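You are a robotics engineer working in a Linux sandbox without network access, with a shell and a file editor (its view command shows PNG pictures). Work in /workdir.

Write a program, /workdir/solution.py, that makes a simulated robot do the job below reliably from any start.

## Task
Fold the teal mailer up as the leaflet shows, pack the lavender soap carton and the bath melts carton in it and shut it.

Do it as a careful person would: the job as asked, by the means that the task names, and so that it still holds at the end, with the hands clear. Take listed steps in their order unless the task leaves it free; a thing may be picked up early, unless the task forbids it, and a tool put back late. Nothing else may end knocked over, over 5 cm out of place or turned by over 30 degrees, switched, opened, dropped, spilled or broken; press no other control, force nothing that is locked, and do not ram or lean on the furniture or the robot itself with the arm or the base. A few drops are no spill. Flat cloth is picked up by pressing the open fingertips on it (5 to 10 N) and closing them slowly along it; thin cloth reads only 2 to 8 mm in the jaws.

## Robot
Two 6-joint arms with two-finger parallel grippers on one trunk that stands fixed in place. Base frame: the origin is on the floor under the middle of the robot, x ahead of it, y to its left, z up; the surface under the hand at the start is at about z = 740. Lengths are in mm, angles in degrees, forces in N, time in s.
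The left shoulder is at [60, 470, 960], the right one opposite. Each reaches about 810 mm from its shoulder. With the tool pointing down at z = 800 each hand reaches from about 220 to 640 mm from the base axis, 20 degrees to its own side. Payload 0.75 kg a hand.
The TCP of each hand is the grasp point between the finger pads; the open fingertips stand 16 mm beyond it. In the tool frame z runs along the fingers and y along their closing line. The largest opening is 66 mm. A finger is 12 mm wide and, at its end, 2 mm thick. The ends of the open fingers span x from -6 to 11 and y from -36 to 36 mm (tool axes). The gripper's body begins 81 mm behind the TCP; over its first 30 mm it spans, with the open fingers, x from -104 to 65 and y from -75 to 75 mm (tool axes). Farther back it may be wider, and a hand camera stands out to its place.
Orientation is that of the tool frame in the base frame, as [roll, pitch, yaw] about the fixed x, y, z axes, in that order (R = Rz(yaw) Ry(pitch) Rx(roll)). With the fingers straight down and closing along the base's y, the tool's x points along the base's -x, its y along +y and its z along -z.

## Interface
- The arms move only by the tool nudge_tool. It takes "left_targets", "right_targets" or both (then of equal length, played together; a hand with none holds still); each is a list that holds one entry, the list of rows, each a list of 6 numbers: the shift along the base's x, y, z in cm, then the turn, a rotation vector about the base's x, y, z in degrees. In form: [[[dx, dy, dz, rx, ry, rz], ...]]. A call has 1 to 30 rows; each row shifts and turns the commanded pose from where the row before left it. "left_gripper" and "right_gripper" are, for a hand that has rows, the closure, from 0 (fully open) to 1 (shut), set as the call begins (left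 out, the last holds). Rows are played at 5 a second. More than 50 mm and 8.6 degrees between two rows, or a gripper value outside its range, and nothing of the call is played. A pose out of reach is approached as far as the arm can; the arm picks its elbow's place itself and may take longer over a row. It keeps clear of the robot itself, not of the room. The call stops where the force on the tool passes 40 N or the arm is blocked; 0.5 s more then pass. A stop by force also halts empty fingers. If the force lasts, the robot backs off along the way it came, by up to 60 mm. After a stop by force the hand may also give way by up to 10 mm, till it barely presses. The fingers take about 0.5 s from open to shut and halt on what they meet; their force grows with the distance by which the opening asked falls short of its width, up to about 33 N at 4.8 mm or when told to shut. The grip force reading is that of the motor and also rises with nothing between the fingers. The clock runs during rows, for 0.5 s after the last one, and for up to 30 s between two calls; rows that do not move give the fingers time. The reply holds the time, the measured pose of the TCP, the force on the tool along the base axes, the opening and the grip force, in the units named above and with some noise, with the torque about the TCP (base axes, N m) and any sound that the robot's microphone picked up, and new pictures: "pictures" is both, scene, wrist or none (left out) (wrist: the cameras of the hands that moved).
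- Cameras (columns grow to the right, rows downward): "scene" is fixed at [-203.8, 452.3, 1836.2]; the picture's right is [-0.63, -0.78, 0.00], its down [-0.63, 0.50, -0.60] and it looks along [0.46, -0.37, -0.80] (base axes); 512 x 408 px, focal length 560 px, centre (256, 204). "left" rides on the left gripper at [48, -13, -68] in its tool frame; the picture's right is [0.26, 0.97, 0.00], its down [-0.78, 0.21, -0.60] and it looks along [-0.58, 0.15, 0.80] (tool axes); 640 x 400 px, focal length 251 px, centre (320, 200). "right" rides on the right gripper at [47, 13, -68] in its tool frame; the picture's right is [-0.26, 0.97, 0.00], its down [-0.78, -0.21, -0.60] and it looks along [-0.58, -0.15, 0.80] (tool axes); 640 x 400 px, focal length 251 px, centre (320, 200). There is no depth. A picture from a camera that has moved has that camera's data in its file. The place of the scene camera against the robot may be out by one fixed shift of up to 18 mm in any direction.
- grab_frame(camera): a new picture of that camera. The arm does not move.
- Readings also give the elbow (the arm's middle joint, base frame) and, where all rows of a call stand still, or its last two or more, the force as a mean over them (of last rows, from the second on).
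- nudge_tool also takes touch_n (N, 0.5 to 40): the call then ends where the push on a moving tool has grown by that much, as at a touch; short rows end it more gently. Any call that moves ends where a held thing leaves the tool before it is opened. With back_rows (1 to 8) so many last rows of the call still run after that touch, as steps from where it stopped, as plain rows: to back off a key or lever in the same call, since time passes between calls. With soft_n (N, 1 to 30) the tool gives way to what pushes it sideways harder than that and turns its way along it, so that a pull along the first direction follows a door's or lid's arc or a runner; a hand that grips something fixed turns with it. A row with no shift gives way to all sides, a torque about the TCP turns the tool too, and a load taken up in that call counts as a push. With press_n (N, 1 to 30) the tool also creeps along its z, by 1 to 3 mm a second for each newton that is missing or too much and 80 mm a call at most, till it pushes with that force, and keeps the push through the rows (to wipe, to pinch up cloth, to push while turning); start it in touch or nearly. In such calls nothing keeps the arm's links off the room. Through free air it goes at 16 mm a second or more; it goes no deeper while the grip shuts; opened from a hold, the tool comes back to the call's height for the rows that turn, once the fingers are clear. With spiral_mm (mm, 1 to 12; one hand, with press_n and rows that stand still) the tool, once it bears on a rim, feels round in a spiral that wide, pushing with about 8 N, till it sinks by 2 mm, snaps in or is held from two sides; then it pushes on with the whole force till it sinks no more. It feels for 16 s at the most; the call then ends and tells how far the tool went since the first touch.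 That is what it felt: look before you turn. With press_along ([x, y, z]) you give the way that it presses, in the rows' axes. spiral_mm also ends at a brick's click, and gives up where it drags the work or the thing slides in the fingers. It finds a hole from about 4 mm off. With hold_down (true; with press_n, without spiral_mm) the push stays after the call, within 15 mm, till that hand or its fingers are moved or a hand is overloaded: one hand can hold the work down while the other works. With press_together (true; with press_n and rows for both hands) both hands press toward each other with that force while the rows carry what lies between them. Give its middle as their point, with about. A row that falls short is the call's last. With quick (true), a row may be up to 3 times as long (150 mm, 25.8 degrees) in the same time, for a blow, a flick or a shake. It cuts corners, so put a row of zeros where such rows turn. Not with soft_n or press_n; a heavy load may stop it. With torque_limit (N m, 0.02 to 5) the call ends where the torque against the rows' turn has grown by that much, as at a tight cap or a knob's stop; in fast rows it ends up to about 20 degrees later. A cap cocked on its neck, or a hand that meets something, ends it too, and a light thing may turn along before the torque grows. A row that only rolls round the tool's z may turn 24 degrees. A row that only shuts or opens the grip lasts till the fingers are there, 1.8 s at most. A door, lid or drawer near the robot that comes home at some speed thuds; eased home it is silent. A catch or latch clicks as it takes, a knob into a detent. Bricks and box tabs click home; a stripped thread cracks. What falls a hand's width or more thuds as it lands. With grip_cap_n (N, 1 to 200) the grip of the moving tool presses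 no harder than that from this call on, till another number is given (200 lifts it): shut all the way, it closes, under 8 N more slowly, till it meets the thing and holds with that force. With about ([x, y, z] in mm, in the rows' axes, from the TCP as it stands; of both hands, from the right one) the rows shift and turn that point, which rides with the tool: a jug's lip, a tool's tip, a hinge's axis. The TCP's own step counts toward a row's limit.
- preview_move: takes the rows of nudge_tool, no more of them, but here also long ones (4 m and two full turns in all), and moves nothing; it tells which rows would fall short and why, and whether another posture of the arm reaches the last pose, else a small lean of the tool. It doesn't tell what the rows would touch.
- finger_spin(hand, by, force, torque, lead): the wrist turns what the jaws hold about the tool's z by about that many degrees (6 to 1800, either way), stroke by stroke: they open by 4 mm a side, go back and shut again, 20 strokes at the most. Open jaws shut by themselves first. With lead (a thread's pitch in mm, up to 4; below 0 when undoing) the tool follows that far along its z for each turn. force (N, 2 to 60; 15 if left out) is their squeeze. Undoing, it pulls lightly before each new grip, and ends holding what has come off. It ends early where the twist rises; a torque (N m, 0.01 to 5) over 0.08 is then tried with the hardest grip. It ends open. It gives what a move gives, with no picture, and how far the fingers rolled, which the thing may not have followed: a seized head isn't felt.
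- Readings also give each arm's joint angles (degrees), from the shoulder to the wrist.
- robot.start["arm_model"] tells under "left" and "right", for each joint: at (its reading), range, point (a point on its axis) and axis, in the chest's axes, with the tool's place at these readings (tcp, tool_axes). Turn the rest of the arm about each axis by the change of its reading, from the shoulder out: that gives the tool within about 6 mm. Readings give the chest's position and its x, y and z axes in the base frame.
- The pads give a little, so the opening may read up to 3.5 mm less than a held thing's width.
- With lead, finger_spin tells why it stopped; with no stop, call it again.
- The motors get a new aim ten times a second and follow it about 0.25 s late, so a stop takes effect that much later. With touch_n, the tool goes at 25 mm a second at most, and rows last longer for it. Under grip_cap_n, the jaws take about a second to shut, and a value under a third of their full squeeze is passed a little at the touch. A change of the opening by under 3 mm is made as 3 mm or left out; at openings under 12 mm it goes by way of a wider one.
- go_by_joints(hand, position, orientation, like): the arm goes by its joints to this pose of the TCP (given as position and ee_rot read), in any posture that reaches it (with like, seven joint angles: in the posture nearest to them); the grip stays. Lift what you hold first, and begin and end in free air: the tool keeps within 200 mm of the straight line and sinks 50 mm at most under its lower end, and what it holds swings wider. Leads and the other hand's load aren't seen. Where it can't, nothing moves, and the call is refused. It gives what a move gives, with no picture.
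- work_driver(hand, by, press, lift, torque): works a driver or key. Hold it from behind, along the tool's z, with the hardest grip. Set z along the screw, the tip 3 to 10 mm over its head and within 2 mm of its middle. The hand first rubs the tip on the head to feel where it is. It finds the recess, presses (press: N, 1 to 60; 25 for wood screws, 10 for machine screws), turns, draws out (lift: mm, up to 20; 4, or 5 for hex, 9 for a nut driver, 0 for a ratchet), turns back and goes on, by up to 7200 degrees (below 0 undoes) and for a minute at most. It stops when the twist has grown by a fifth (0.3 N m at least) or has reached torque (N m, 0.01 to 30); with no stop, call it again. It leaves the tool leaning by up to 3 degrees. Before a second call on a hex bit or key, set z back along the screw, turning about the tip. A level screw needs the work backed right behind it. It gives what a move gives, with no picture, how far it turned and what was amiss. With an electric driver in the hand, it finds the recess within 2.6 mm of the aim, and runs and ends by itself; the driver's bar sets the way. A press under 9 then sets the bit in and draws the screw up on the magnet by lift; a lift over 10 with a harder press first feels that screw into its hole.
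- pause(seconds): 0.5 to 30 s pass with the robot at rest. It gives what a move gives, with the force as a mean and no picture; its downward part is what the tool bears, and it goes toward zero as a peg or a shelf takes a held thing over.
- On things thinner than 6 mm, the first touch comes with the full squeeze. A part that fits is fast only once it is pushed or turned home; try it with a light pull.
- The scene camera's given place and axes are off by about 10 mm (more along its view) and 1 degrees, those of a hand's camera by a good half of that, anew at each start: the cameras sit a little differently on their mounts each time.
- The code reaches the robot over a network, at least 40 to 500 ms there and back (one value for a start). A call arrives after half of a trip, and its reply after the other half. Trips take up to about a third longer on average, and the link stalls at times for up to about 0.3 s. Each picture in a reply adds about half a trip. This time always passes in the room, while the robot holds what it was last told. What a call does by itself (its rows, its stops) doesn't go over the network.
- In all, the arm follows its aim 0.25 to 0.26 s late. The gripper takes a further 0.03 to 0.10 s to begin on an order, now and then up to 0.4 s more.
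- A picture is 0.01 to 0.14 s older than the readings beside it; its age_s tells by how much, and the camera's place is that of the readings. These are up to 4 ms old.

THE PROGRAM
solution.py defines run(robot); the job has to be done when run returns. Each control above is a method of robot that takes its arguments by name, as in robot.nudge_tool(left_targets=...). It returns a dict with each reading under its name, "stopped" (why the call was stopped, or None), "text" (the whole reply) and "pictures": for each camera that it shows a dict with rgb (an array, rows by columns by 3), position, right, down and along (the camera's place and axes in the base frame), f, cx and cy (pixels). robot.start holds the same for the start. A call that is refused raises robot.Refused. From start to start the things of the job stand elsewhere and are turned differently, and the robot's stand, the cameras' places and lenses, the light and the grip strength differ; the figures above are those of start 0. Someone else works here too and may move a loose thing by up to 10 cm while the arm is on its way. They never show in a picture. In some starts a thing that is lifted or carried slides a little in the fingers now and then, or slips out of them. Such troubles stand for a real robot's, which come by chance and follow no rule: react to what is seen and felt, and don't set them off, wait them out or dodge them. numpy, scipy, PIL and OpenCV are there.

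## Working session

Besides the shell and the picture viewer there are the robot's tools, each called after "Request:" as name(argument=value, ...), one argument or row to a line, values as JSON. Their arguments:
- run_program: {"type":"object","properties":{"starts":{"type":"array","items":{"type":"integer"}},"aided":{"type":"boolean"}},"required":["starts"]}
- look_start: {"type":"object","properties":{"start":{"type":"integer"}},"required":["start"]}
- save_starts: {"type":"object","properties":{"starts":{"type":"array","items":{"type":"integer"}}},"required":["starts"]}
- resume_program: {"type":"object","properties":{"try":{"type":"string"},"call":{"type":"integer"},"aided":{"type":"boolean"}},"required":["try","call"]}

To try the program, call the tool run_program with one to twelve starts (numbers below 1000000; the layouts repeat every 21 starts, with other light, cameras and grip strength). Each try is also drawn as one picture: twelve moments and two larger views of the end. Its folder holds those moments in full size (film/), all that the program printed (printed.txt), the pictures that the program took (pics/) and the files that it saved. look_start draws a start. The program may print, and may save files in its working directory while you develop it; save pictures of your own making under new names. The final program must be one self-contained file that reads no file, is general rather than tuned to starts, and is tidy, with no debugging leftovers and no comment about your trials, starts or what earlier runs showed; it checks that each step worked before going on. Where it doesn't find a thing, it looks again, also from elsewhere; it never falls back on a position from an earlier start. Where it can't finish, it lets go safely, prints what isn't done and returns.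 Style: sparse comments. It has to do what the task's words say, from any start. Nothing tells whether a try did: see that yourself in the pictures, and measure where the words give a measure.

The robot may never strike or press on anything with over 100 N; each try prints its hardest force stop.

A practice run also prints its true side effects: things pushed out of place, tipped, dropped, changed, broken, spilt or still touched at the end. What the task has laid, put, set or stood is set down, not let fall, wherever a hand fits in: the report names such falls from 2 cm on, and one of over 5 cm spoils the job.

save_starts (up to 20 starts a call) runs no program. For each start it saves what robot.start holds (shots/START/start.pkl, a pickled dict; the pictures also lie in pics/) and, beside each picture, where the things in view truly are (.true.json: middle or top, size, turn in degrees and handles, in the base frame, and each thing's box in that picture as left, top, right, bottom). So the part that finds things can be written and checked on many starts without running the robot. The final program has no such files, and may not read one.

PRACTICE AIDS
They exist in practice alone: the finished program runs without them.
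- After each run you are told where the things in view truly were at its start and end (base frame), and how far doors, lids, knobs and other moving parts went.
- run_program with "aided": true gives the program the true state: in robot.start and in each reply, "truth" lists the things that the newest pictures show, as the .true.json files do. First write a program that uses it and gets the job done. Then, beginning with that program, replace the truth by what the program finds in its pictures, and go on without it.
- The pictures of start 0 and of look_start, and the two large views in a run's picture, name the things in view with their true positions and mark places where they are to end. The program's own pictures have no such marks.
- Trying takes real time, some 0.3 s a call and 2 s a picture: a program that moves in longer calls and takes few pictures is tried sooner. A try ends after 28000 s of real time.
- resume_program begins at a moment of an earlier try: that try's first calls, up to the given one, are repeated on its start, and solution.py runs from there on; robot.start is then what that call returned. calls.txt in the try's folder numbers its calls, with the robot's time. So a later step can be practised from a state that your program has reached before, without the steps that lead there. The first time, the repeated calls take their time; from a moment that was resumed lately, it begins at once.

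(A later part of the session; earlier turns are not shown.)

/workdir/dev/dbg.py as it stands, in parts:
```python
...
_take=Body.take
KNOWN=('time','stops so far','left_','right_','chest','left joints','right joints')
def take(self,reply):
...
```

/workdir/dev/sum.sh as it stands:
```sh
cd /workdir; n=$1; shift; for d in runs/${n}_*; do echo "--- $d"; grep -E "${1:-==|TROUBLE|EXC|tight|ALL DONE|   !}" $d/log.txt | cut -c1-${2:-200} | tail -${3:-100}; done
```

Request:
run_program(
  starts=[2,3,11,13,19],
  aided=true,
)

```text
start 2: the program ran to its end; ended at 1319 s after 642 calls; force stops 1, the hardest at 43 N; side effects: none; picture: runs/075_start2/film.png
truly, at the start (base frame, mm): teal mailer middle [350.0, -44.0, 741.0], turned 26.0 degrees; lavender soap carton middle [589.0, 337.0, 749.0], turned -71.0 degrees; teal mailer inside top [348.0, -40.0, 743.0], turned 26.0 degrees; bath melts carton middle [415.0, -281.0, 749.0], turned 41.0 degrees; teal mailer front wall middle [389.0, -122.0, 741.0], turned to 0.0 degrees (shut 90.0, open 0.0); teal mailer right lid wing middle [367.0, 160.0, 741.0], turned to 0.0 degrees (shut 90.0, open 0.0); teal mailer left front ear middle [285.0, -172.0, 741.0], turned to -0.0 degrees (shut 90.0, open 0.0); teal mailer right back ear middle [415.0, 85.0, 741.0], turned to 0.0 degrees (shut 90.0, open 0.0); teal mailer lid middle [273.0, 113.0, 741.0], turned to -0.0 degrees (shut 90.0, open 0.0); teal mailer back wall middle [311.0, 35.0, 741.0], turned to -0.0 degrees (shut 90.0, open 0.0); teal mailer right front ear middle [491.0, -71.0, 741.0], turned to -0.0 degrees (shut 90.0, open 0.0); teal mailer left outer wall middle [238.0, -99.0, 741.0], turned to -0.0 degrees (shut 90.0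, open 0.0); teal mailer right outer wall middle [462.0, 12.0, 741.0], turned to -0.0 degrees (shut 90.0, open 0.0); teal mailer tuck flap middle [236.0, 187.0, 741.0], turned to -0.0 degrees (shut 90.0, open 0.0); teal mailer right wall top middle [493.0, 27.0, 741.0], turned to 0.0 degrees (shut 90.0, open 0.0); teal mailer right inner wall middle [524.0, 42.0, 741.0], turned to 0.0 degrees (shut 90.0, open 0.0)
truly, at the end (base frame, mm): teal mailer middle [406.0, 31.0, 741.0], turned -80.0 degrees; lavender soap carton middle [352.0, 415.0, 749.0], turned -50.0 degrees; teal mailer inside top [410.0, 32.0, 743.0], turned -80.0 degrees; bath melts carton middle [356.0, -406.0, 749.0], turned 51.0 degrees; teal mailer left lid wing middle [451.0, 146.0, 859.0], turned to 0.1 degrees (shut 90.0, open 0.0); teal mailer tuck flap middle [476.0, 43.0, 942.0], turned to 0.6 degrees (shut 90.0, open 0.0); teal mailer left front ear middle [354.0, 123.0, 773.0], turned to 66.9 degrees (shut 90.0, open 0.0); teal mailer lid middle [470.0, 42.0, 859.0], turned to 0.3 degrees (shut 90.0, open 0.0); teal mailer right lid wing middle [485.0, -62.0, 860.0], turned to 10.5 degrees (shut 90.0, open 0.0); teal mailer left back ear middle [423.0, 129.0, 773.0], turned to 81.0 degrees (shut 90.0, open 0.0); teal mailer right inner wall middle [424.0, -72.0, 805.0], turned to 66.7 degrees (shut 90.0, open 0.0); teal mailer right wall top middle [430.0, -101.0, 792.0], turned to 47.4 degrees (shut 90.0, open 0.0); teal mailer left wall top middle [377.0, 188.0, 742.0], turned to -0.1 degrees (shut 90.0, open 0.0); teal mailer left inner wall middle [371.0, 222.0, 742.0], turned to 0.1 degrees (shut 90.0, open 0.0); teal mailer left outer wall middle [384.0, 154.0, 742.0], turned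 to 0.0 degrees (shut 90.0, open 0.0); teal mailer right front ear middle [390.0, -66.0, 773.0], turned to 84.7 degrees (shut 90.0, open 0.0)
truly, parts that move: teal mailer front wall turns from 90 (shut) to 0 (open) degrees: 0 at the start, 0 to 154.8 on the way, 87.6 at the end; teal mailer right lid wing turns from 90 (shut) to 0 (open) degrees: 0 at the start, -0.1 to 27.9 on the way, 10.5 at the end; teal mailer left front ear turns from 90 (shut) to 0 (open) degrees: -0 at the start, -57.8 to 141.6 on the way, 66.9 at the end; teal mailer right back ear turns from 90 (shut) to 0 (open) degrees: 0 at the start, -35 to 142.3 on the way, 83.4 at the end; teal mailer lid turns from 90 (shut) to 0 (open) degrees: -0 at the start, -0.7 to 14.1 on the way, 0.3 at the end; teal mailer back wall turns from 90 (shut) to 0 (open) degrees: -0 at the start, -0 to 150 on the way, 85.5 at the end; teal mailer right front ear turns from 90 (shut) to 0 (open) degrees: -0 at the start, -57.8 to 143.9 on the way, 84.7 at the end; teal mailer left outer wall turns from 90 (shut) to 0 (open) degrees: -0 at the start, -0 to 2.8 on the way, 0 at the end

start 3: the program ran to its end; ended at 1668 s after 802 calls; force stops 0; side effects: none; picture: runs/075_start3/film.png
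truly, at the start (base frame, mm): teal mailer middle [303.0, 68.0, 741.0], turned -90.0 degrees; lavender soap carton middle [456.0, 439.0, 749.0], turned -54.0 degrees; teal mailer inside top [307.0, 68.0, 743.0], turned -90.0 degrees; bath melts carton middle [558.0, -111.0, 749.0], turned 90.0 degrees; teal mailer right back ear middle [390.0, -47.0, 741.0], turned to 0.0 degrees (shut 90.0, open 0.0); teal mailer right outer wall middle [303.0, -57.0, 741.0], turned to -0.0 degrees (shut 90.0, open 0.0); teal mailer right wall top middle [303.0, -92.0, 741.0], turned to 0.0 degrees (shut 90.0, open 0.0); teal mailer right inner wall middle [303.0, -126.0, 741.0], turned to 0.0 degrees (shut 90.0, open 0.0); teal mailer right lid wing middle [478.0, -37.0, 741.0], turned to 0.0 degrees (shut 90.0, open 0.0); teal mailer back wall middle [391.0, 68.0, 741.0], turned to -0.0 degrees (shut 90.0, open 0.0); teal mailer right front ear middle [216.0, -47.0, 741.0], turned to -0.0 degrees (shut 90.0, open 0.0); teal mailer lid middle [477.0, 68.0, 741.0], turned to -0.0 degrees (shut 90.0, open 0.0); teal mailer front wall middle [215.0, 68.0, 741.0], turned to 0.0 degrees (shut 90.0, open 0.0); teal mailer left inner wall middle [303.0, 262.0, 741.0], turned to 0.0 degrees (shut 90.0, open 0.0); teal mailer left wall top middle [303.0, 228.0, 741.0], turned to 0.0 degrees (shut 90.0, open 0.0); teal mailer left back ear middle [389.0, 183.0, 741.0], turned to 0.0 degrees (shut 90.0, open 0.0)
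truly, at the end (base frame, mm): teal mailer middle [408.0, -17.0, 741.0], turned -85.0 degrees; lavender soap carton middle [349.0, 412.0, 749.0], turned -49.0 degrees; teal mailer inside top [412.0, -17.0, 743.0], turned -85.0 degrees; bath melts carton middle [349.0, -407.0, 749.0], turned 50.0 degrees; teal mailer left lid wing middle [457.0, 93.0, 860.0], turned to -0.0 degrees (shut 90.0, open 0.0); teal mailer right lid wing middle [475.0, -117.0, 860.0], turned to 3.6 degrees (shut 90.0, open 0.0); teal mailer tuck flap middle [468.0, -12.0, 942.0], turned to 0.9 degrees (shut 90.0, open 0.0); teal mailer right wall top middle [416.0, -107.0, 805.0], turned to 80.5 degrees (shut 90.0, open 0.0); teal mailer right outer wall middle [416.0, -110.0, 773.0], turned to 89.6 degrees (shut 90.0, open 0.0); teal mailer right inner wall middle [416.0, -103.0, 775.0], turned to 98.7 degrees (shut 90.0, open 0.0); teal mailer lid middle [467.0, -12.0, 859.0], turned to 0.2 degrees (shut 90.0, open 0.0); teal mailer left front ear middle [368.0, 72.0, 772.0], turned to 83.3 degrees (shut 90.0, open 0.0); teal mailer right back ear middle [448.0, -104.0, 772.0], turned to 89.5 degrees (shut 90.0, open 0.0); teal mailer left back ear middle [432.0, 79.0, 772.0], turned to 81.8 degrees (shut 90.0, open 0.0); teal mailer left inner wall middle [391.0, 176.0, 742.0], turned to -0.1 degrees (shut 90.0, open 0.0); teal mailer left wall top middle [394.0, 142.0, 742.0], turned to -0.0 degrees (shut 90.0, open 0.0)
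truly, parts that move: teal mailer right back ear turns from 90 (shut) to 0 (open) degrees: 0 at the start, -30.4 to 139 on the way, 89.5 at the end; teal mailer right outer wall turns from 90 (shut) to 0 (open) degrees: -0 at the start, -0 to 90.4 on the way, 89.6 at the end; teal mailer right wall top turns from 90 (shut) to 0 (open) degrees: 0 at the start, -4.9 to 94.2 on the way, 80.5 at the end; teal mailer right inner wall turns from 90 (shut) to 0 (open) degrees: 0 at the start, 0 to 102.3 on the way, 98.7 at the end; teal mailer right lid wing turns from 90 (shut) to 0 (open) degrees: 0 at the start, -0.1 to 16.9 on the way, 3.6 at the end; teal mailer back wall turns from 90 (shut) to 0 (open) degrees: -0 at the start, -0 to 148.9 on the way, 88.7 at the end; teal mailer right front ear turns from 90 (shut) to 0 (open) degrees: -0 at the start, -62.2 to 146 on the way, 89.5 at the end; teal mailer lid turns from 90 (shut) to 0 (open) degrees: -0 at the start, -1.5 to 14.5 on the way, 0.2 at the end

start 11: the program ran to its end; ended at 1179 s after 579 calls; force stops 1, the hardest at 43 N; side effects: none; picture: runs/075_start11/film.png
truly, at the start (base frame, mm): teal mailer middle [346.0, -169.0, 741.0], turned -109.0 degrees; lavender soap carton middle [397.0, 188.0, 749.0], turned -5.0 degrees; teal mailer inside top [350.0, -170.0, 743.0], turned -109.0 degrees; bath melts carton middle [397.0, -433.0, 749.0], turned 5.0 degrees; teal mailer left front ear middle [301.0, -32.0, 741.0], turned to -0.0 degrees (shut 90.0, open 0.0); teal mailer left outer wall middle [386.0, -51.0, 741.0], turned to -0.0 degrees (shut 90.0, open 0.0); teal mailer left wall top middle [398.0, -18.0, 741.0], turned to 0.0 degrees (shut 90.0, open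 0.0); teal mailer left inner wall middle [409.0, 15.0, 741.0], turned to 0.0 degrees (shut 90.0, open 0.0); teal mailer front wall middle [263.0, -140.0, 741.0], turned to 0.0 degrees (shut 90.0, open 0.0); teal mailer left back ear middle [465.0, -88.0, 741.0], turned to 0.0 degrees (shut 90.0, open 0.0); teal mailer back wall middle [429.0, -198.0, 741.0], turned to -0.0 degrees (shut 90.0, open 0.0); teal mailer right front ear middle [226.0, -249.0, 741.0], turned to -0.0 degrees (shut 90.0, open 0.0); teal mailer right inner wall middle [282.0, -352.0, 741.0], turned to 0.0 degrees (shut 90.0, open 0.0); teal mailer right wall top middle [294.0, -320.0, 741.0], turned to 0.0 degrees (shut 90.0, open 0.0); teal mailer right back ear middle [390.0, -306.0, 741.0], turned to 0.0 degrees (shut 90.0, open 0.0); teal mailer right outer wall middle [305.0, -287.0, 741.0], turned to -0.0 degrees (shut 90.0, open 0.0)
truly, at the end (base frame, mm): teal mailer middle [416.0, 20.0, 741.0], turned -81.0 degrees; lavender soap carton middle [355.0, 407.0, 749.0], turned -49.0 degrees; teal mailer inside top [420.0, 20.0, 743.0], turned -81.0 degrees; bath melts carton middle [355.0, -471.0, 749.0], turned -130.0 degrees; teal mailer left lid wing middle [462.0, 133.0, 860.0], turned to 0.0 degrees (shut 90.0, open 0.0); teal mailer tuck flap middle [480.0, 30.0, 942.0], turned to 0.8 degrees (shut 90.0, open 0.0); teal mailer right lid wing middle [490.0, -75.0, 860.0], turned to 7.7 degrees (shut 90.0, open 0.0); teal mailer left front ear middle [369.0, 110.0, 773.0], turned to 76.1 degrees (shut 90.0, open 0.0); teal mailer right inner wall middle [432.0, -82.0, 808.0], turned to 53.1 degrees (shut 90.0, open 0.0); teal mailer right wall top middle [436.0, -111.0, 794.0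], turned to 54.5 degrees (shut 90.0, open 0.0); teal mailer left inner wall middle [387.0, 212.0, 742.0], turned to 0.1 degrees (shut 90.0, open 0.0); teal mailer left back ear middle [435.0, 117.0, 773.0], turned to 82.3 degrees (shut 90.0, open 0.0); teal mailer left wall top middle [392.0, 178.0, 742.0], turned to -0.1 degrees (shut 90.0, open 0.0); teal mailer lid middle [477.0, 29.0, 859.0], turned to 0.6 degrees (shut 90.0, open 0.0); teal mailer left outer wall middle [397.0, 143.0, 742.0], turned to 0.0 degrees (shut 90.0, open 0.0); teal mailer right front ear middle [398.0, -76.0, 773.0], turned to 84.6 degrees (shut 90.0, open 0.0)
truly, parts that move: teal mailer left front ear turns from 90 (shut) to 0 (open) degrees: -0 at the start, -53.1 to 140 on the way, 76.1 at the end; teal mailer left outer wall turns from 90 (shut) to 0 (open) degrees: -0 at the start, -0 to 2.8 on the way, 0 at the end; teal mailer left wall top turns from 90 (shut) to 0 (open) degrees: 0 at the start, -0.1 to 0.4 on the way, -0.1 at the end; teal mailer left inner wall turns from 90 (shut) to 0 (open) degrees: 0 at the start, 0 to 0.1 on the way, 0.1 at the end; teal mailer front wall turns from 90 (shut) to 0 (open) degrees: 0 at the start, 0 to 153.4 on the way, 87.3 at the end; teal mailer left back ear turns from 90 (shut) to 0 (open) degrees: 0 at the start, -36.8 to 141.1 on the way, 82.3 at the end; teal mailer back wall turns from 90 (shut) to 0 (open) degrees: -0 at the start, -0 to 150.5 on the way, 87.1 at the end; teal mailer right front ear turns from 90 (shut) to 0 (open) degrees: -0 at the start, -53.1 to 144 on the way, 84.6 at the end

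start 13: the program ran to its end; ended at 1111 s after 602 calls; force stops 1, the hardest at 44 N; side effects: none; picture: runs/075_start13/film.png
truly, at the start (base frame, mm): teal mailer middle [323.0, 162.0, 741.0], turned -89.0 degrees; lavender soap carton middle [576.0, 294.0, 749.0], turned 135.0 degrees; teal mailer inside top [327.0, 162.0, 743.0], turned -89.0 degrees; bath melts carton middle [495.0, -261.0, 749.0], turned 167.0 degrees; teal mailer left inner wall middle [320.0, 356.0, 741.0], turned to -0.0 degrees (shut 90.0, open 0.0); teal mailer left wall top middle [320.0, 322.0, 741.0], turned to -0.0 degrees (shut 90.0, open 0.0); teal mailer left back ear middle [408.0, 279.0, 742.0], turned to 0.0 degrees (shut 90.0, open 0.0); teal mailer left outer wall middle [321.0, 287.0, 741.0], turned to -0.0 degrees (shut 90.0, open 0.0); teal mailer right inner wall middle [326.0, -32.0, 741.0], turned to 0.0 degrees (shut 90.0, open 0.0); teal mailer right wall top middle [325.0, 2.0, 741.0], turned to 0.0 degrees (shut 90.0, open 0.0); teal mailer right outer wall middle [325.0, 37.0, 741.0], turned to 0.0 degrees (shut 90.0, open 0.0); teal mailer right front ear middle [238.0, 46.0, 741.0], turned to -0.0 degrees (shut 90.0, open 0.0); teal mailer left lid wing middle [496.0, 270.0, 741.0], turned to -0.0 degrees (shut 90.0, open 0.0); teal mailer left front ear middle [234.0, 276.0, 741.0], turned to -0.0 degrees (shut 90.0, open 0.0); teal mailer right back ear middle [411.0, 49.0, 741.0], turned to -0.0 degrees (shut 90.0, open 0.0); teal mailer back wall middle [411.0, 164.0, 741.0], turned to 0.0 degrees (shut 90.0, open 0.0)
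truly, at the end (base frame, mm): teal mailer middle [406.0, 11.0, 741.0], turned -84.0 degrees; lavender soap carton middle [346.0, 468.0, 749.0], turned 129.0 degrees; teal mailer inside top [410.0, 11.0, 743.0], turned -84.0 degrees; bath melts carton middle [344.0, -411.0, 749.0], turned -130.0 degrees; teal mailer left lid wing middle [458.0, 122.0, 860.0], turned to 0.0 degrees (shut 90.0, open 0.0); teal mailer tuck flap middle [474.0, 18.0, 942.0], turned to 0.6 degrees (shut 90.0, open 0.0); teal mailer right lid wing middle [480.0, -87.0, 860.0], turned to 3.7 degrees (shut 90.0, open 0.0); teal mailer right inner wall middle [417.0, -92.0, 808.0], turned to 56.6 degrees (shut 90.0, open 0.0); teal mailer right wall top middle [420.0, -121.0, 794.0], turned to 51.1 degrees (shut 90.0, open 0.0); teal mailer left front ear middle [360.0, 105.0, 773.0], turned to 68.5 degrees (shut 90.0, open 0.0); teal mailer lid middle [470.0, 18.0, 859.0], turned to 0.5 degrees (shut 90.0, open 0.0); teal mailer right front ear middle [382.0, -85.0, 773.0], turned to 83.8 degrees (shut 90.0, open 0.0); teal mailer left back ear middle [429.0, 108.0, 773.0], turned to 80.1 degrees (shut 90.0, open 0.0); teal mailer right outer wall middle [418.0, -102.0, 766.0], turned to 50.8 degrees (shut 90.0, open 0.0); teal mailer left inner wall middle [384.0, 204.0, 742.0], turned to 0.1 degrees (shut 90.0, open 0.0); teal mailer left wall top middle [388.0, 170.0, 742.0], turned to -0.1 degrees (shut 90.0, open 0.0)
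truly, parts that move: teal mailer left inner wall turns from 90 (shut) to 0 (open) degrees: -0 at the start, -0 to 0.9 on the way, 0.1 at the end; teal mailer left wall top turns from 90 (shut) to 0 (open) degrees: -0 at the start, -0.1 to 0.6 on the way, -0.1 at the end; teal mailer left back ear turns from 90 (shut) to 0 (open) degrees: 0 at the start, -33 to 137.9 on the way, 80.1 at the end; teal mailer left outer wall turns from 90 (shut) to 0 (open) degrees: -0 at the start, -1.8 to 2.8 on the way, 0.2 at the end; teal mailer right inner wall turns from 90 (shut) to 0 (open) degrees: 0 at the start, 0 to 139.4 on the way, 56.6 at the end; teal mailer right wall top turns from 90 (shut) to 0 (open) degrees: 0 at the start, -4.9 to 98.8 on the way, 51.1 at the end; teal mailer right outer wall turns from 90 (shut) to 0 (open) degrees: 0 at the start, 0 to 90.5 on the way, 50.8 at the end; teal mailer right front ear turns from 90 (shut) to 0 (open) degrees: -0 at the start, -30.6 to 143 on the way, 83.8 at the end

start 19: the program ran to its end; ended at 1173 s after 571 calls; force stops 1, the hardest at 46 N; side effects: none; picture: runs/075_start19/film.png
truly, at the start (base frame, mm): teal mailer middle [295.0, -127.0, 741.0], turned -102.0 degrees; lavender soap carton middle [327.0, 265.0, 749.0], turned 107.0 degrees; teal mailer inside top [299.0, -128.0, 743.0], turned -102.0 degrees; bath melts carton middle [518.0, -425.0, 749.0], turned 53.0 degrees; teal mailer left inner wall middle [335.0, 63.0, 741.0], turned to 0.0 degrees (shut 90.0, open 0.0); teal mailer left wall top middle [328.0, 29.0, 741.0], turned to 0.0 degrees (shut 90.0, open 0.0); teal mailer left outer wall middle [321.0, -5.0, 741.0], turned to -0.0 degrees (shut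 90.0, open 0.0); teal mailer left back ear middle [403.0, -33.0, 741.0], turned to 0.0 degrees (shut 90.0, open 0.0); teal mailer left front ear middle [234.0, 4.0, 741.0], turned to -0.0 degrees (shut 90.0, open 0.0); teal mailer left lid wing middle [488.0, -61.0, 741.0], turned to 0.0 degrees (shut 90.0, open 0.0); teal mailer back wall middle [381.0, -145.0, 741.0], turned to -0.0 degrees (shut 90.0, open 0.0); teal mailer right back ear middle [355.0, -257.0, 741.0], turned to 0.0 degrees (shut 90.0, open 0.0); teal mailer front wall middle [209.0, -109.0, 741.0], turned to 0.0 degrees (shut 90.0, open 0.0); teal mailer right lid wing middle [444.0, -266.0, 741.0], turned to 0.0 degrees (shut 90.0, open 0.0); teal mailer right outer wall middle [269.0, -249.0, 741.0], turned to -0.0 degrees (shut 90.0, open 0.0); teal mailer right wall top middle [261.0, -283.0, 741.0], turned to 0.0 degrees (shut 90.0, open 0.0)
truly, at the end (base frame, mm): teal mailer middle [409.0, 19.0, 741.0], turned -82.0 degrees; lavender soap carton middle [355.0, 404.0, 749.0], turned 129.0 degrees; teal mailer inside top [413.0, 20.0, 743.0], turned -82.0 degrees; bath melts carton middle [350.0, -414.0, 749.0], turned 49.0 degrees; teal mailer left lid wing middle [458.0, 132.0, 860.0], turned to 0.0 degrees (shut 90.0, open 0.0); teal mailer tuck flap middle [476.0, 28.0, 942.0], turned to 0.2 degrees (shut 90.0, open 0.0); teal mailer right lid wing middle [481.0, -77.0, 860.0], turned to 12.4 degrees (shut 90.0, open 0.0); teal mailer right inner wall middle [423.0, -83.0, 812.0], turned to 39.6 degrees (shut 90.0, open 0.0); teal mailer right wall top middle [427.0, -111.0, 794.0], turned to 59.8 degrees (shut 90.0, open 0.0); teal mailer left front ear middle [364.0, 107.0, 772.0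], turned to 81.5 degrees (shut 90.0, open 0.0); teal mailer left back ear middle [430.0, 117.0, 773.0], turned to 80.9 degrees (shut 90.0, open 0.0); teal mailer left inner wall middle [383.0, 211.0, 742.0], turned to 0.1 degrees (shut 90.0, open 0.0); teal mailer left wall top middle [388.0, 177.0, 742.0], turned to -0.1 degrees (shut 90.0, open 0.0); teal mailer lid middle [472.0, 27.0, 859.0], turned to 0.2 degrees (shut 90.0, open 0.0); teal mailer right front ear middle [389.0, -76.0, 772.0], turned to 86.3 degrees (shut 90.0, open 0.0); teal mailer left outer wall middle [392.0, 143.0, 742.0], turned to 0.0 degrees (shut 90.0, open 0.0)
truly, parts that move: teal mailer left inner wall turns from 90 (shut) to 0 (open) degrees: 0 at the start, 0 to 0.2 on the way, 0.1 at the end; teal mailer left wall top turns from 90 (shut) to 0 (open) degrees: 0 at the start, -0.1 to 0.5 on the way, -0.1 at the end; teal mailer left outer wall turns from 90 (shut) to 0 (open) degrees: -0 at the start, -0.2 to 2.4 on the way, 0 at the end; teal mailer left back ear turns from 90 (shut) to 0 (open) degrees: 0 at the start, -39.5 to 138.7 on the way, 80.9 at the end; teal mailer left front ear turns from 90 (shut) to 0 (open) degrees: -0 at the start, -50.6 to 139.3 on the way, 81.5 at the end; teal mailer left lid wing turns from 90 (shut) to 0 (open) degrees: 0 at the start, 0 to 0 on the way, 0 at the end; teal mailer back wall turns from 90 (shut) to 0 (open) degrees: -0 at the start, -0 to 151.1 on the way, 86.5 at the end; teal mailer right back ear turns from 90 (shut) to 0 (open) degrees: 0 at the start, -39.5 to 140.6 on the way, 84 at the end
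```

```bash
cd /workdir; sh dev/sum.sh 075 | sed 's/ | / /' | cut -c1-170
```

```text
--- runs/075_start11
#37 78s == find the mailer and the cartons  346,-169 -109.0   
#59 107s == move the lavender soap carton aside  346,-169 -109.0   
#81 141s == move the bath melts carton aside  346,-169 -109.0   
#106 183s == slide the blank into reach  322,-37 -114.0   
#146 266s == raise the back wall  383,-39 -117.0  BW=38 
#172 326s == bend the front wall  383,-38 -118.0  BW=39 
#196 380s == bend the front wall  385,-38 -117.0  BW=36 
#223 443s == crease the back wall  383,-38 -117.0  BW=89 RBE=-17 
#244 476s == slide the mailer away  433,-37 -87.0  RBE=-17 
#267 512s == slide the mailer away  450,-38 -80.0  FW=17 
#298 566s == raise the front wall  449,-37 -80.0  FW=53 LBE=-17 
#326 625s == crease the front wall  449,-36 -80.0  FW=91 LFE=-27 RFE=-27 
#348 666s == slide the mailer back  410,-3 -90.0  LBE=-17 LFE=-27 RFE=-27 
#376 751s == fold the left ears in  409,-5 -90.0  LBE=82 LFE=82 RFE=-27 
#404 833s == fold the right ears in  407,-2 -90.0  LBE=82 LFE=82 RBE=83 RFE=85 
TROUBLE roll the right side wall Failed('the side flap does not come off the table')
#481 1010s == roll the right side wall  411,2 -87.0  LBE=82 LFE=82 RBE=82 RFE=84 RIW=28 RLW=8 
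   ! 521 stopped in row 1 (right hand): the held thing left the tool; the commanded pose is now the measured one
#544 1118s == roll the right side wall  409,4 -87.0  LBE=82 LFE=82 RFE=85 RIW=80 RLW=8 ROW=50 RWT=34 
   ! 566 stops so far: 1, the hardest at 43 N / stopped in row 2 (right hand): the force on the tool passed its limit at 43 N (the readings are from after the stop); the 
TROUBLE roll the right side wall Failed('stopped in row 2 (right hand): the force on the tool passed its limit at 43 N (the readings are from after the stop); the command
   ! 567 stops so far: 1, the hardest at 43 N
   ! 568 stops so far: 1, the hardest at 43 N
   ! 569 stops so far: 1, the hardest at 43 N
   ! 570 stops so far: 1, the hardest at 43 N
   ! 571 stops so far: 1, the hardest at 43 N
   ! 572 stops so far: 1, the hardest at 43 N
   ! 573 stops so far: 1, the hardest at 43 N
   ! 574 stops so far: 1, the hardest at 43 N
   ! 575 stops so far: 1, the hardest at 43 N
   ! 576 stops so far: 1, the hardest at 43 N
#579 1178s == roll the right side wall  416,20 -81.0  LBE=82 LFE=76 RFE=85 RIW=53 RLW=8 RWT=54 
EXC Failed(Failed('stopped in row 2 (right hand): the force on the tool passed its limit at 43 N (the readings are from after the stop); the commanded pose is now the mea
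--- runs/075_start13
#35 57s == find the mailer and the cartons  323,162 -89.0   
#54 91s == move the lavender soap carton aside  322,162 -89.0   
#85 134s == move the bath melts carton aside  322,162 -89.0   
#107 169s == slide the blank into reach  316,-13 -111.0   
#129 198s == slide the blank into reach  310,-27 -115.0   
#168 275s == raise the back wall  370,-31 -119.0  BW=38 
#194 330s == bend the front wall  371,-31 -119.0  BW=39 
#218 384s == bend the front wall  358,-21 -124.0  BW=41 
#243 438s == crease the back wall  358,-21 -124.0  BW=88 RBE=-15 
#266 474s == slide the mailer away  387,-42 -98.0  RBE=-11 
#288 503s == slide the mailer away  428,-40 -84.0  FW=18 
#319 555s == raise the front wall  427,-39 -84.0  FW=51 RBE=-11 
#349 613s == crease the front wall  427,-39 -84.0  FW=87 LFE=-14 RFE=-14 
#370 645s == slide the mailer back  400,-3 -89.0  LBE=-12 LFE=-14 RBE=-11 RFE=-14 
#399 722s == fold the left ears in  400,-4 -90.0  LBE=80 LFE=85 RFE=-14 
#430 803s == fold the right ears in  399,-2 -89.0  LBE=80 LFE=85 RBE=81 RFE=84 
TROUBLE roll the right side wall Failed('the side flap does not come off the table')
#508 966s == roll the right side wall  401,2 -89.0  LBE=80 LFE=81 RBE=81 RFE=84 RIW=29 RLW=4 
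   ! 546 stopped in row 1 (right hand): the held thing left the tool; the commanded pose is now the measured one
   ! 548 stopped in row 1 (right hand): the held thing left the tool; the commanded pose is now the measured one
#569 1060s == roll the right side wall  399,-2 -88.0  LBE=80 LFE=68 RBE=83 RFE=83 RIW=80 RLW=4 ROW=50 RWT=31 
   ! 591 stops so far: 1, the hardest at 44 N / stopped in row 2 (right hand): the force on the tool passed its limit at 44 N (the readings are from after the stop); the 
TROUBLE roll the right side wall Failed('stopped in row 2 (right hand): the force on the tool passed its limit at 44 N (the readings are from after the stop); the command
   ! 592 stops so far: 1, the hardest at 44 N
   ! 593 stops so far: 1, the hardest at 44 N
   ! 594 stops so far: 1, the hardest at 44 N
   ! 595 stops so far: 1, the hardest at 44 N
   ! 596 stops so far: 1, the hardest at 44 N
   ! 597 stops so far: 1, the hardest at 44 N
   ! 598 stops so far: 1, the hardest at 44 N
   ! 599 stops so far: 1, the hardest at 44 N
#602 1111s == roll the right side wall  406,11 -84.0  LBE=80 LFE=68 RFE=84 RIW=57 RLW=4 ROW=51 RWT=51 
EXC Failed(Failed('stopped in row 2 (right hand): the force on the tool passed its limit at 44 N (the readings are from after the stop); the commanded pose is now the mea
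--- runs/075_start19
#37 79s == find the mailer and the cartons  295,-127 -102.0   
#57 109s == move the lavender soap carton aside  295,-127 -102.0   
#75 140s == move the bath melts carton aside  295,-127 -102.0   
#98 178s == slide the blank into reach  312,-33 -114.0   
#139 263s == raise the back wall  373,-36 -117.0  BW=38 
#164 322s == bend the front wall  374,-37 -117.0  BW=40 
#188 375s == bend the front wall  361,-23 -121.0  BW=41 
#215 438s == crease the back wall  360,-23 -121.0  BW=89 RBE=-19 
#237 474s == slide the mailer away  421,-45 -90.0  RBE=-18 
#259 508s == slide the mailer away  441,-39 -82.0  FW=18 
#287 558s == raise the front wall  440,-37 -82.0  FW=53 
#318 621s == crease the front wall  440,-36 -82.0  FW=91 LFE=-26 RFE=-26 
#342 663s == slide the mailer back  404,-4 -90.0  LFE=-26 RBE=-18 RFE=-26 
#372 751s == fold the left ears in  402,-6 -90.0  LBE=81 LFE=82 RFE=-26 
#399 833s == fold the right ears in  401,-4 -90.0  LBE=81 LFE=82 RBE=82 RFE=86 
TROUBLE roll the right side wall Failed('the side flap does not come off the table')
#479 1014s == roll the right side wall  404,2 -87.0  LBE=81 LFE=82 RBE=82 RFE=86 RIW=28 RLW=12 
#538 1115s == roll the right side wall  403,3 -87.0  LBE=81 LFE=82 RBE=84 RFE=86 RIW=80 RLW=12 ROW=48 RWT=31 
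   ! 558 stops so far: 1, the hardest at 46 N / stopped in row 2 (right hand): the force on the tool passed its limit at 46 N (the readings are from after the stop); the 
TROUBLE roll the right side wall Failed('stopped in row 2 (right hand): the force on the tool passed its limit at 46 N (the readings are from after the stop); the command
   ! 559 stops so far: 1, the hardest at 46 N
   ! 560 stops so far: 1, the hardest at 46 N
   ! 561 stops so far: 1, the hardest at 46 N
   ! 562 stops so far: 1, the hardest at 46 N
   ! 563 stops so far: 1, the hardest at 46 N
   ! 564 stops so far: 1, the hardest at 46 N
   ! 565 stops so far: 1, the hardest at 46 N
   ! 566 stops so far: 1, the hardest at 46 N
   ! 567 stops so far: 1, the hardest at 46 N
   ! 568 stops so far: 1, the hardest at 46 N
#571 1172s == roll the right side wall  409,19 -82.0  LBE=81 LFE=82 RFE=86 RIW=40 RLW=12 RWT=60 
EXC Failed(Failed('stopped in row 2 (right hand): the force on the tool passed its limit at 46 N (the readings are from after the stop); the commanded pose is now the mea
--- runs/075_start2
#37 82s == find the mailer and the cartons  350,-44 26.0   
#54 113s == move the lavender soap carton aside  350,-44 26.0   
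#75 147s == move the bath melts carton aside  350,-44 26.0   
#97 187s == slide the blank into reach  360,-57 -15.0   
#120 226s == slide the blank into reach  301,0 -65.0   
#144 265s == slide the blank into reach  313,-26 -108.0   
#163 296s == slide the blank into reach  318,-23 -114.0   
#203 382s == raise the back wall  381,-24 -117.0  BW=38 
#229 441s == bend the front wall  382,-26 -117.0  BW=40 
#256 505s == bend the front wall  365,-11 -120.0  BW=42 
#284 572s == crease the back wall  365,-11 -120.0  BW=89 RBE=-17 
#307 611s == slide the mailer away  428,-34 -88.0  RBE=-17 
#332 648s == slide the mailer away  440,-35 -82.0  FW=18 
#358 699s == raise the front wall  439,-34 -82.0  FW=53 
#388 765s == crease the front wall  441,-33 -82.0  FW=92 LFE=-30 RFE=-30 
#410 803s == slide the mailer back  408,2 -89.0  LBE=-17 LFE=-30 RFE=-30 
#438 886s == fold the left ears in  407,0 -89.0  LBE=81 LFE=83 RFE=-30 
#463 967s == fold the right ears in  406,1 -89.0  LBE=81 LFE=83 RBE=83 RFE=85 
TROUBLE roll the right side wall Failed('the side flap does not come off the table')
#544 1150s == roll the right side wall  411,6 -85.0  LBE=81 LFE=83 RBE=83 RFE=85 RIW=28 RLW=11 
   ! 583 stopped in row 1 (right hand): the held thing left the tool; the commanded pose is now the measured one
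   ! 584 stopped in row 1 (right hand): the held thing left the tool; the commanded pose is now the measured one
#607 1257s == roll the right side wall  407,3 -86.0  LBE=81 LFE=67 RBE=83 RFE=85 RIW=80 RLW=10 ROW=50 RWT=31 
   ! 631 stops so far: 1, the hardest at 43 N / stopped in row 2 (right hand): the force on the tool passed its limit at 43 N (the readings are from after the stop); the 
TROUBLE roll the right side wall Failed('stopped in row 2 (right hand): the force on the tool passed its limit at 43 N (the readings are from after the stop); the command
   ! 632 stops so far: 1, the hardest at 43 N
   ! 633 stops so far: 1, the hardest at 43 N
   ! 634 stops so far: 1, the hardest at 43 N
   ! 635 stops so far: 1, the hardest at 43 N
   ! 636 stops so far: 1, the hardest at 43 N
   ! 637 stops so far: 1, the hardest at 43 N
   ! 638 stops so far: 1, the hardest at 43 N
   ! 639 stops so far: 1, the hardest at 43 N
#642 1317s == roll the right side wall  406,31 -80.0  LBE=81 LFE=67 RFE=85 RIW=67 RLW=10 RWT=47 
EXC Failed(Failed('stopped in row 2 (right hand): the force on the tool passed its limit at 43 N (the readings are from after the stop); the commanded pose is now the mea
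--- runs/075_start3
#37 79s == find the mailer and the cartons  303,68 -90.0   
#58 110s == move the lavender soap carton aside  303,68 -90.0   
#79 147s == move the bath melts carton aside  303,68 -90.0   
#102 186s == slide the blank into reach  316,-17 -111.0   
#155 305s == raise the back wall  375,-18 -116.0  BW=39 
#181 366s == bend the front wall  379,-19 -116.0  BW=40 
#206 425s == bend the front wall  366,-8 -120.0  BW=42 
#234 494s == crease the back wall  364,-6 -120.0  BW=88 RBE=-14 
#256 532s == slide the mailer away  400,-35 -96.0  RBE=-10 
#275 566s == slide the mailer away  438,-34 -82.0  FW=19 LBE=-12 
#302 617s == raise the front wall  439,-33 -81.0  FW=53 
#331 681s == crease the front wall  440,-31 -81.0  FW=92 LBE=-12 LFE=-33 RFE=-33 
#351 715s == slide the mailer back  410,1 -89.0  LFE=-33 RBE=-10 RFE=-33 
#379 800s == fold the left ears in  410,1 -89.0  LBE=82 LFE=84 RBE=-10 RFE=-33 
#408 884s == fold the right ears in  410,1 -88.0  LBE=82 LFE=84 RBE=82 RFE=86 
TROUBLE roll the right side wall Failed('the side flap does not come off the table')
#487 1066s == roll the right side wall  411,6 -87.0  LBE=82 LFE=84 RBE=82 RFE=86 RIW=28 RLW=4 
   ! 530 stopped in row 1 (right hand): the held thing left the tool; the commanded pose is now the measured one
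   ! 535 heard: click, click
#552 1172s == roll the right side wall  411,8 -88.0  FW=90 LBE=82 LFE=84 RBE=90 RFE=90 RIW=99 RLW=4 ROW=90 RWT=80 
TROUBLE roll the left side wall Failed('the side flap does not come off the table')
#652 1369s == roll the left side wall  409,1 -87.0  LBE=82 LFE=84 RBE=90 RIW=99 RLW=4 ROW=90 RWT=80 
TROUBLE roll the left side wall Failed('the side flap does not come off the table')
#752 1566s == roll the left side wall  409,-6 -87.0  LBE=82 LFE=83 RBE=90 RIW=99 RLW=4 ROW=90 RWT=80 
TROUBLE roll the left side wall Failed('the left hand found nothing to press on')
#802 1666s == roll the left side wall  408,-17 -85.0  LBE=82 LFE=83 RBE=90 RIW=99 RLW=4 ROW=90 RWT=80 
EXC Failed(Failed('the left hand found nothing to press on')) main:1562 do:1416 achieve_folds:1388 achieve:1559 achieve:1382
```

```bash
cd /workdir; sed -i "s/KNOWN=('time',/KNOWN=('time','stops so far',/" dev/dbg.py; for s in 11 3; do echo "--- $s"; awk '/fold the right ears in/{f=1} f' runs/075_start$s/log.txt | grep -v "stops so far\|^CK" | cut -c1-150 | sed 's/ | [0-9-]*,[0-9-]* [0-9.-]* //' | head -$([ $s = 11 ] && echo 52 || echo 75) | tail -$([ $s = 11 ] && echo 51 || echo 18); done; grep -h "pried 3" runs/075*/log.txt | cut -c1-110
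```

```text
--- 11
   loc [0.2 0.2 0.2] sd [2.  2.2 0.3] [30, 136, 236] 
#416 859s nudge r:e-2,-4,-1 F-8,-6,2 FW=92 
#419 870s nudge r:e5,-6,0 F6,1,-2 BW=92 L=10 RLW=23 
   edge felt 0.9
#428 894s pried 44 slip 0.5 floor 1.0 r:e2,0,-1 F-3,-9,5 BW=90 RIW=35 RLW=8 RWT=12 
   loc [ 0.7  0.1 -0. ] sd [2.  2.3 0.3] [20, 160, 129] 
   edge felt -2.1
#441 923s pried 44 slip 1.7 floor 0.7 r:e3,3,0 F-1,-9,6 RIW=44 RWT=9 
   loc [0.3 0.1 0.2] sd [2.  2.3 0.3] [20, 150, 123] 
   edge felt -2.2
#456 958s pried 46 slip 1.5 floor 0.7 r:e2,4,2 F0,-5,2 RIW=47 RWT=11 
   loc [0.4 0.2 0.2] sd [2.  2.3 0.3] [20, 149, 120] 
   edge felt -2.5
#469 992s pried 46 slip 2.4 floor 0.9 r:e0,6,2 F-2,-8,7 RIW=52 RWT=7 
   loc [ 0.3 -0.1  0.3] sd [2.  2.3 0.3] [20, 162, 120] 
TROUBLE roll the right side wall Failed('the side flap does not come off the table')
   loc [-0.1  0.1  0.1] sd [2.  2.2 0.2] [216, 214, 282] 
#481 1010s == roll the right side wall  LBE=82 LFE=82 RBE=82 RFE=84 RIW=28 RLW=8 
   loc [-0.1  0.1  0.2] sd [2.  2.2 0.3] [24, 173, 278] 
#495 1035s low r:e1,0,0 F3,0,-2  
#496 1036s up r:e-2,1,0 F-2,-1,2  
#497 1038s up r:e-1,-3,-3 F2,-1,-3 ROW=5 
#498 1039s up r:e-2,-3,-4 F3,0,-3 RIW=31 ROW=20 RWT=4 
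#499 1040s up r:e-1,-4,-4 F-1,-3,-2 BW=88 FW=90 RIW=38 ROW=37 RWT=6 
#500 1042s up r:e0,-3,-1 F1,-2,-2 BW=86 RBE=85 RFE=86 ROW=59 
#501 1043s up r:e1,-1,1 F-1,-4,1 RBE=88 RFE=89 RIW=34 ROW=83 RWT=5 
#503 1048s let go r:e-1,0,0 F1,0,1 RFE=85 RIW=28 
   loc [0.2 0.2 0.3] sd [2.  2.3 0.3] [20, 152, 185] 
#509 1059s over r:e-3,1,-1 F0,0,-2 RBE=83 ROW=43 
#510 1061s over r:e-2,3,0 F-2,-3,0 FW=88 RBE=85 RFE=87 RIW=31 ROW=64 
#511 1062s over r:e0,1,2 F-2,-3,3 BW=85 RBE=88 RFE=88 RIW=42 ROW=78 RWT=7 
#512 1063s over r:e-1,4,4 F1,0,4 RIW=63 ROW=75 RWT=12 
#513 1064s over r:e-2,7,2 F-1,-3,3 RIW=70 ROW=80 
#514 1066s over r:e-2,2,-3 F0,-1,4 RIW=89 
#515 1067s over r:e-3,-4,-6 F-2,-2,5 RIW=108 ROW=78 
#516 1068s roll 108 w29.6 r:e-3,-2,0 F-5,-2,11 RBE=96 ROW=81 
#517 1069s roll 122 w28.1 r:e-4,1,2 F-6,-2,12 BW=87 RBE=104 RIW=112 ROW=86 RWT=9 
#518 1071s roll 134 w31.2 r:e0,-3,-3 F-2,-1,2 RBE=89 RIW=133 ROW=89 
#519 1072s roll 143 w37.2 r:e2,-4,0 F-2,-1,2 RIW=138 
#520 1073s roll 150 w37.2 r:e2,-2,2 F-2,-2,3 RFE=90 RIW=141 ROW=90 
   ! 521 stopped in row 1 (right hand): the held thing left the tool; the commanded pose is now the measured one
#522 1076s shut w27.7 r:e3,1,5 F-3,-5,9 RIW=136 RWT=21 
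#523 1077s shut w19.0 r:e3,2,5 F-2,-3,8 RIW=129 RWT=38 
#524 1078s shut w8.7 r:e3,1,4 F1,1,2 RIW=125 RWT=54 
#526 1086s pinched w8.4 r:e3,1,3 F2,2,3 RIW=120 RWT=60 
#528 1089s loose w11.0 r:e-4,0,-5 F2,3,1  
#535 1099s seated 0 r:e0,0,0 F-2,-1,18 RBE=85 RFE=85 RIW=86 ROW=50 RWT=34 
   loc [0.5 0.4 0.4] sd [2.  2.2 0.3] [158, 211, 235] 
#544 1118s == roll the right side wall  LBE=82 LFE=82 RFE=85 RIW=80 RLW=8 ROW=50 RWT=34 
   loc [0.4 0.4 0.4] sd [2.  2.2 0.3] [19, 182, 225] 
#556 1140s over r:e1,0,1 F-1,-1,1  
--- 3
   loc [ 0.6  0.2 -0.3] sd [2.  2.2 0.3] [146, 16, 211] 
   edge felt -12.9
#618 1303s pried 46 slip 5.7 floor 0.3 l:e7,-17,9 F-2,3,1  
   loc [ 0.6  0.1 -0.2] sd [2.  2.2 0.3] [144, 16, 211] 
   edge felt -20.0
#639 1343s pried 46 slip 10.1 floor 0.3 l:e4,-23,9 F-2,3,1  
   loc [ 0.7 -0.6 -0.3] sd [2.  2.2 0.3] [141, 16, 210] 
TROUBLE roll the left side wall Failed('the side flap does not come off the table')
   loc [ 0.8 -0.   0.3] sd [2.  2.2 0.3] [151, 172, 227] 
#652 1369s == roll the left side wall  LBE=82 LFE=84 RBE=90 RIW=99 RLW=4 ROW=90 RWT=80 
   loc [0.8 0.4 0.1] sd [2.  2.2 0.3] [128, 16, 221] 
   edge felt -2.0
#679 1422s pried 44 slip 6.5 floor 0.4 l:e5,-20,12 F-2,3,1  
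   loc [ 0.9 -0.2 -0. ] sd [2.  2.2 0.3] [134, 15, 216] 
   edge felt -18.4
#698 1458s pried 44 slip 10.7 floor 0.3 l:e1,-20,6 F-2,3,1  
   loc [ 0.8 -0.3 -0.1] sd [2.  2.2 0.3] [146, 15, 206] 
   edge felt -13.3
#125 225s pried 33 slip 0.7 floor 0.8 r:e-2,-1,-1 F6,-3,0 | 322,-37 -114.0  BW=24 L=14 RLW=6 
#146 232s pried 33 slip 0.4 floor 0.6 r:e0,0,-1 F7,-2,0 | 310,-29 -115.0  BW=24 L=14 RLW=5 
#118 221s pried 33 slip 0.8 floor 0.8 r:e-1,-1,-2 F6,-2,0 | 311,-33 -115.0  BW=23 L=13 
#181 335s pried 33 slip 0.4 floor 0.6 r:e1,-1,-2 F7,-3,0 | 318,-24 -115.0  BW=23 L=14 RLW=4 
#119 226s pried 33 slip 21.6 floor 0.2 r:e-14,19,-3 F2,2,-1 | 316,-18 -111.0  BW=3 
#133 257s pried 33 slip 0.5 floor 0.6 r:e0,1,1 F8,-2,2 | 316,-18 -111.0  BW=25 L=14 RLW=4 
```

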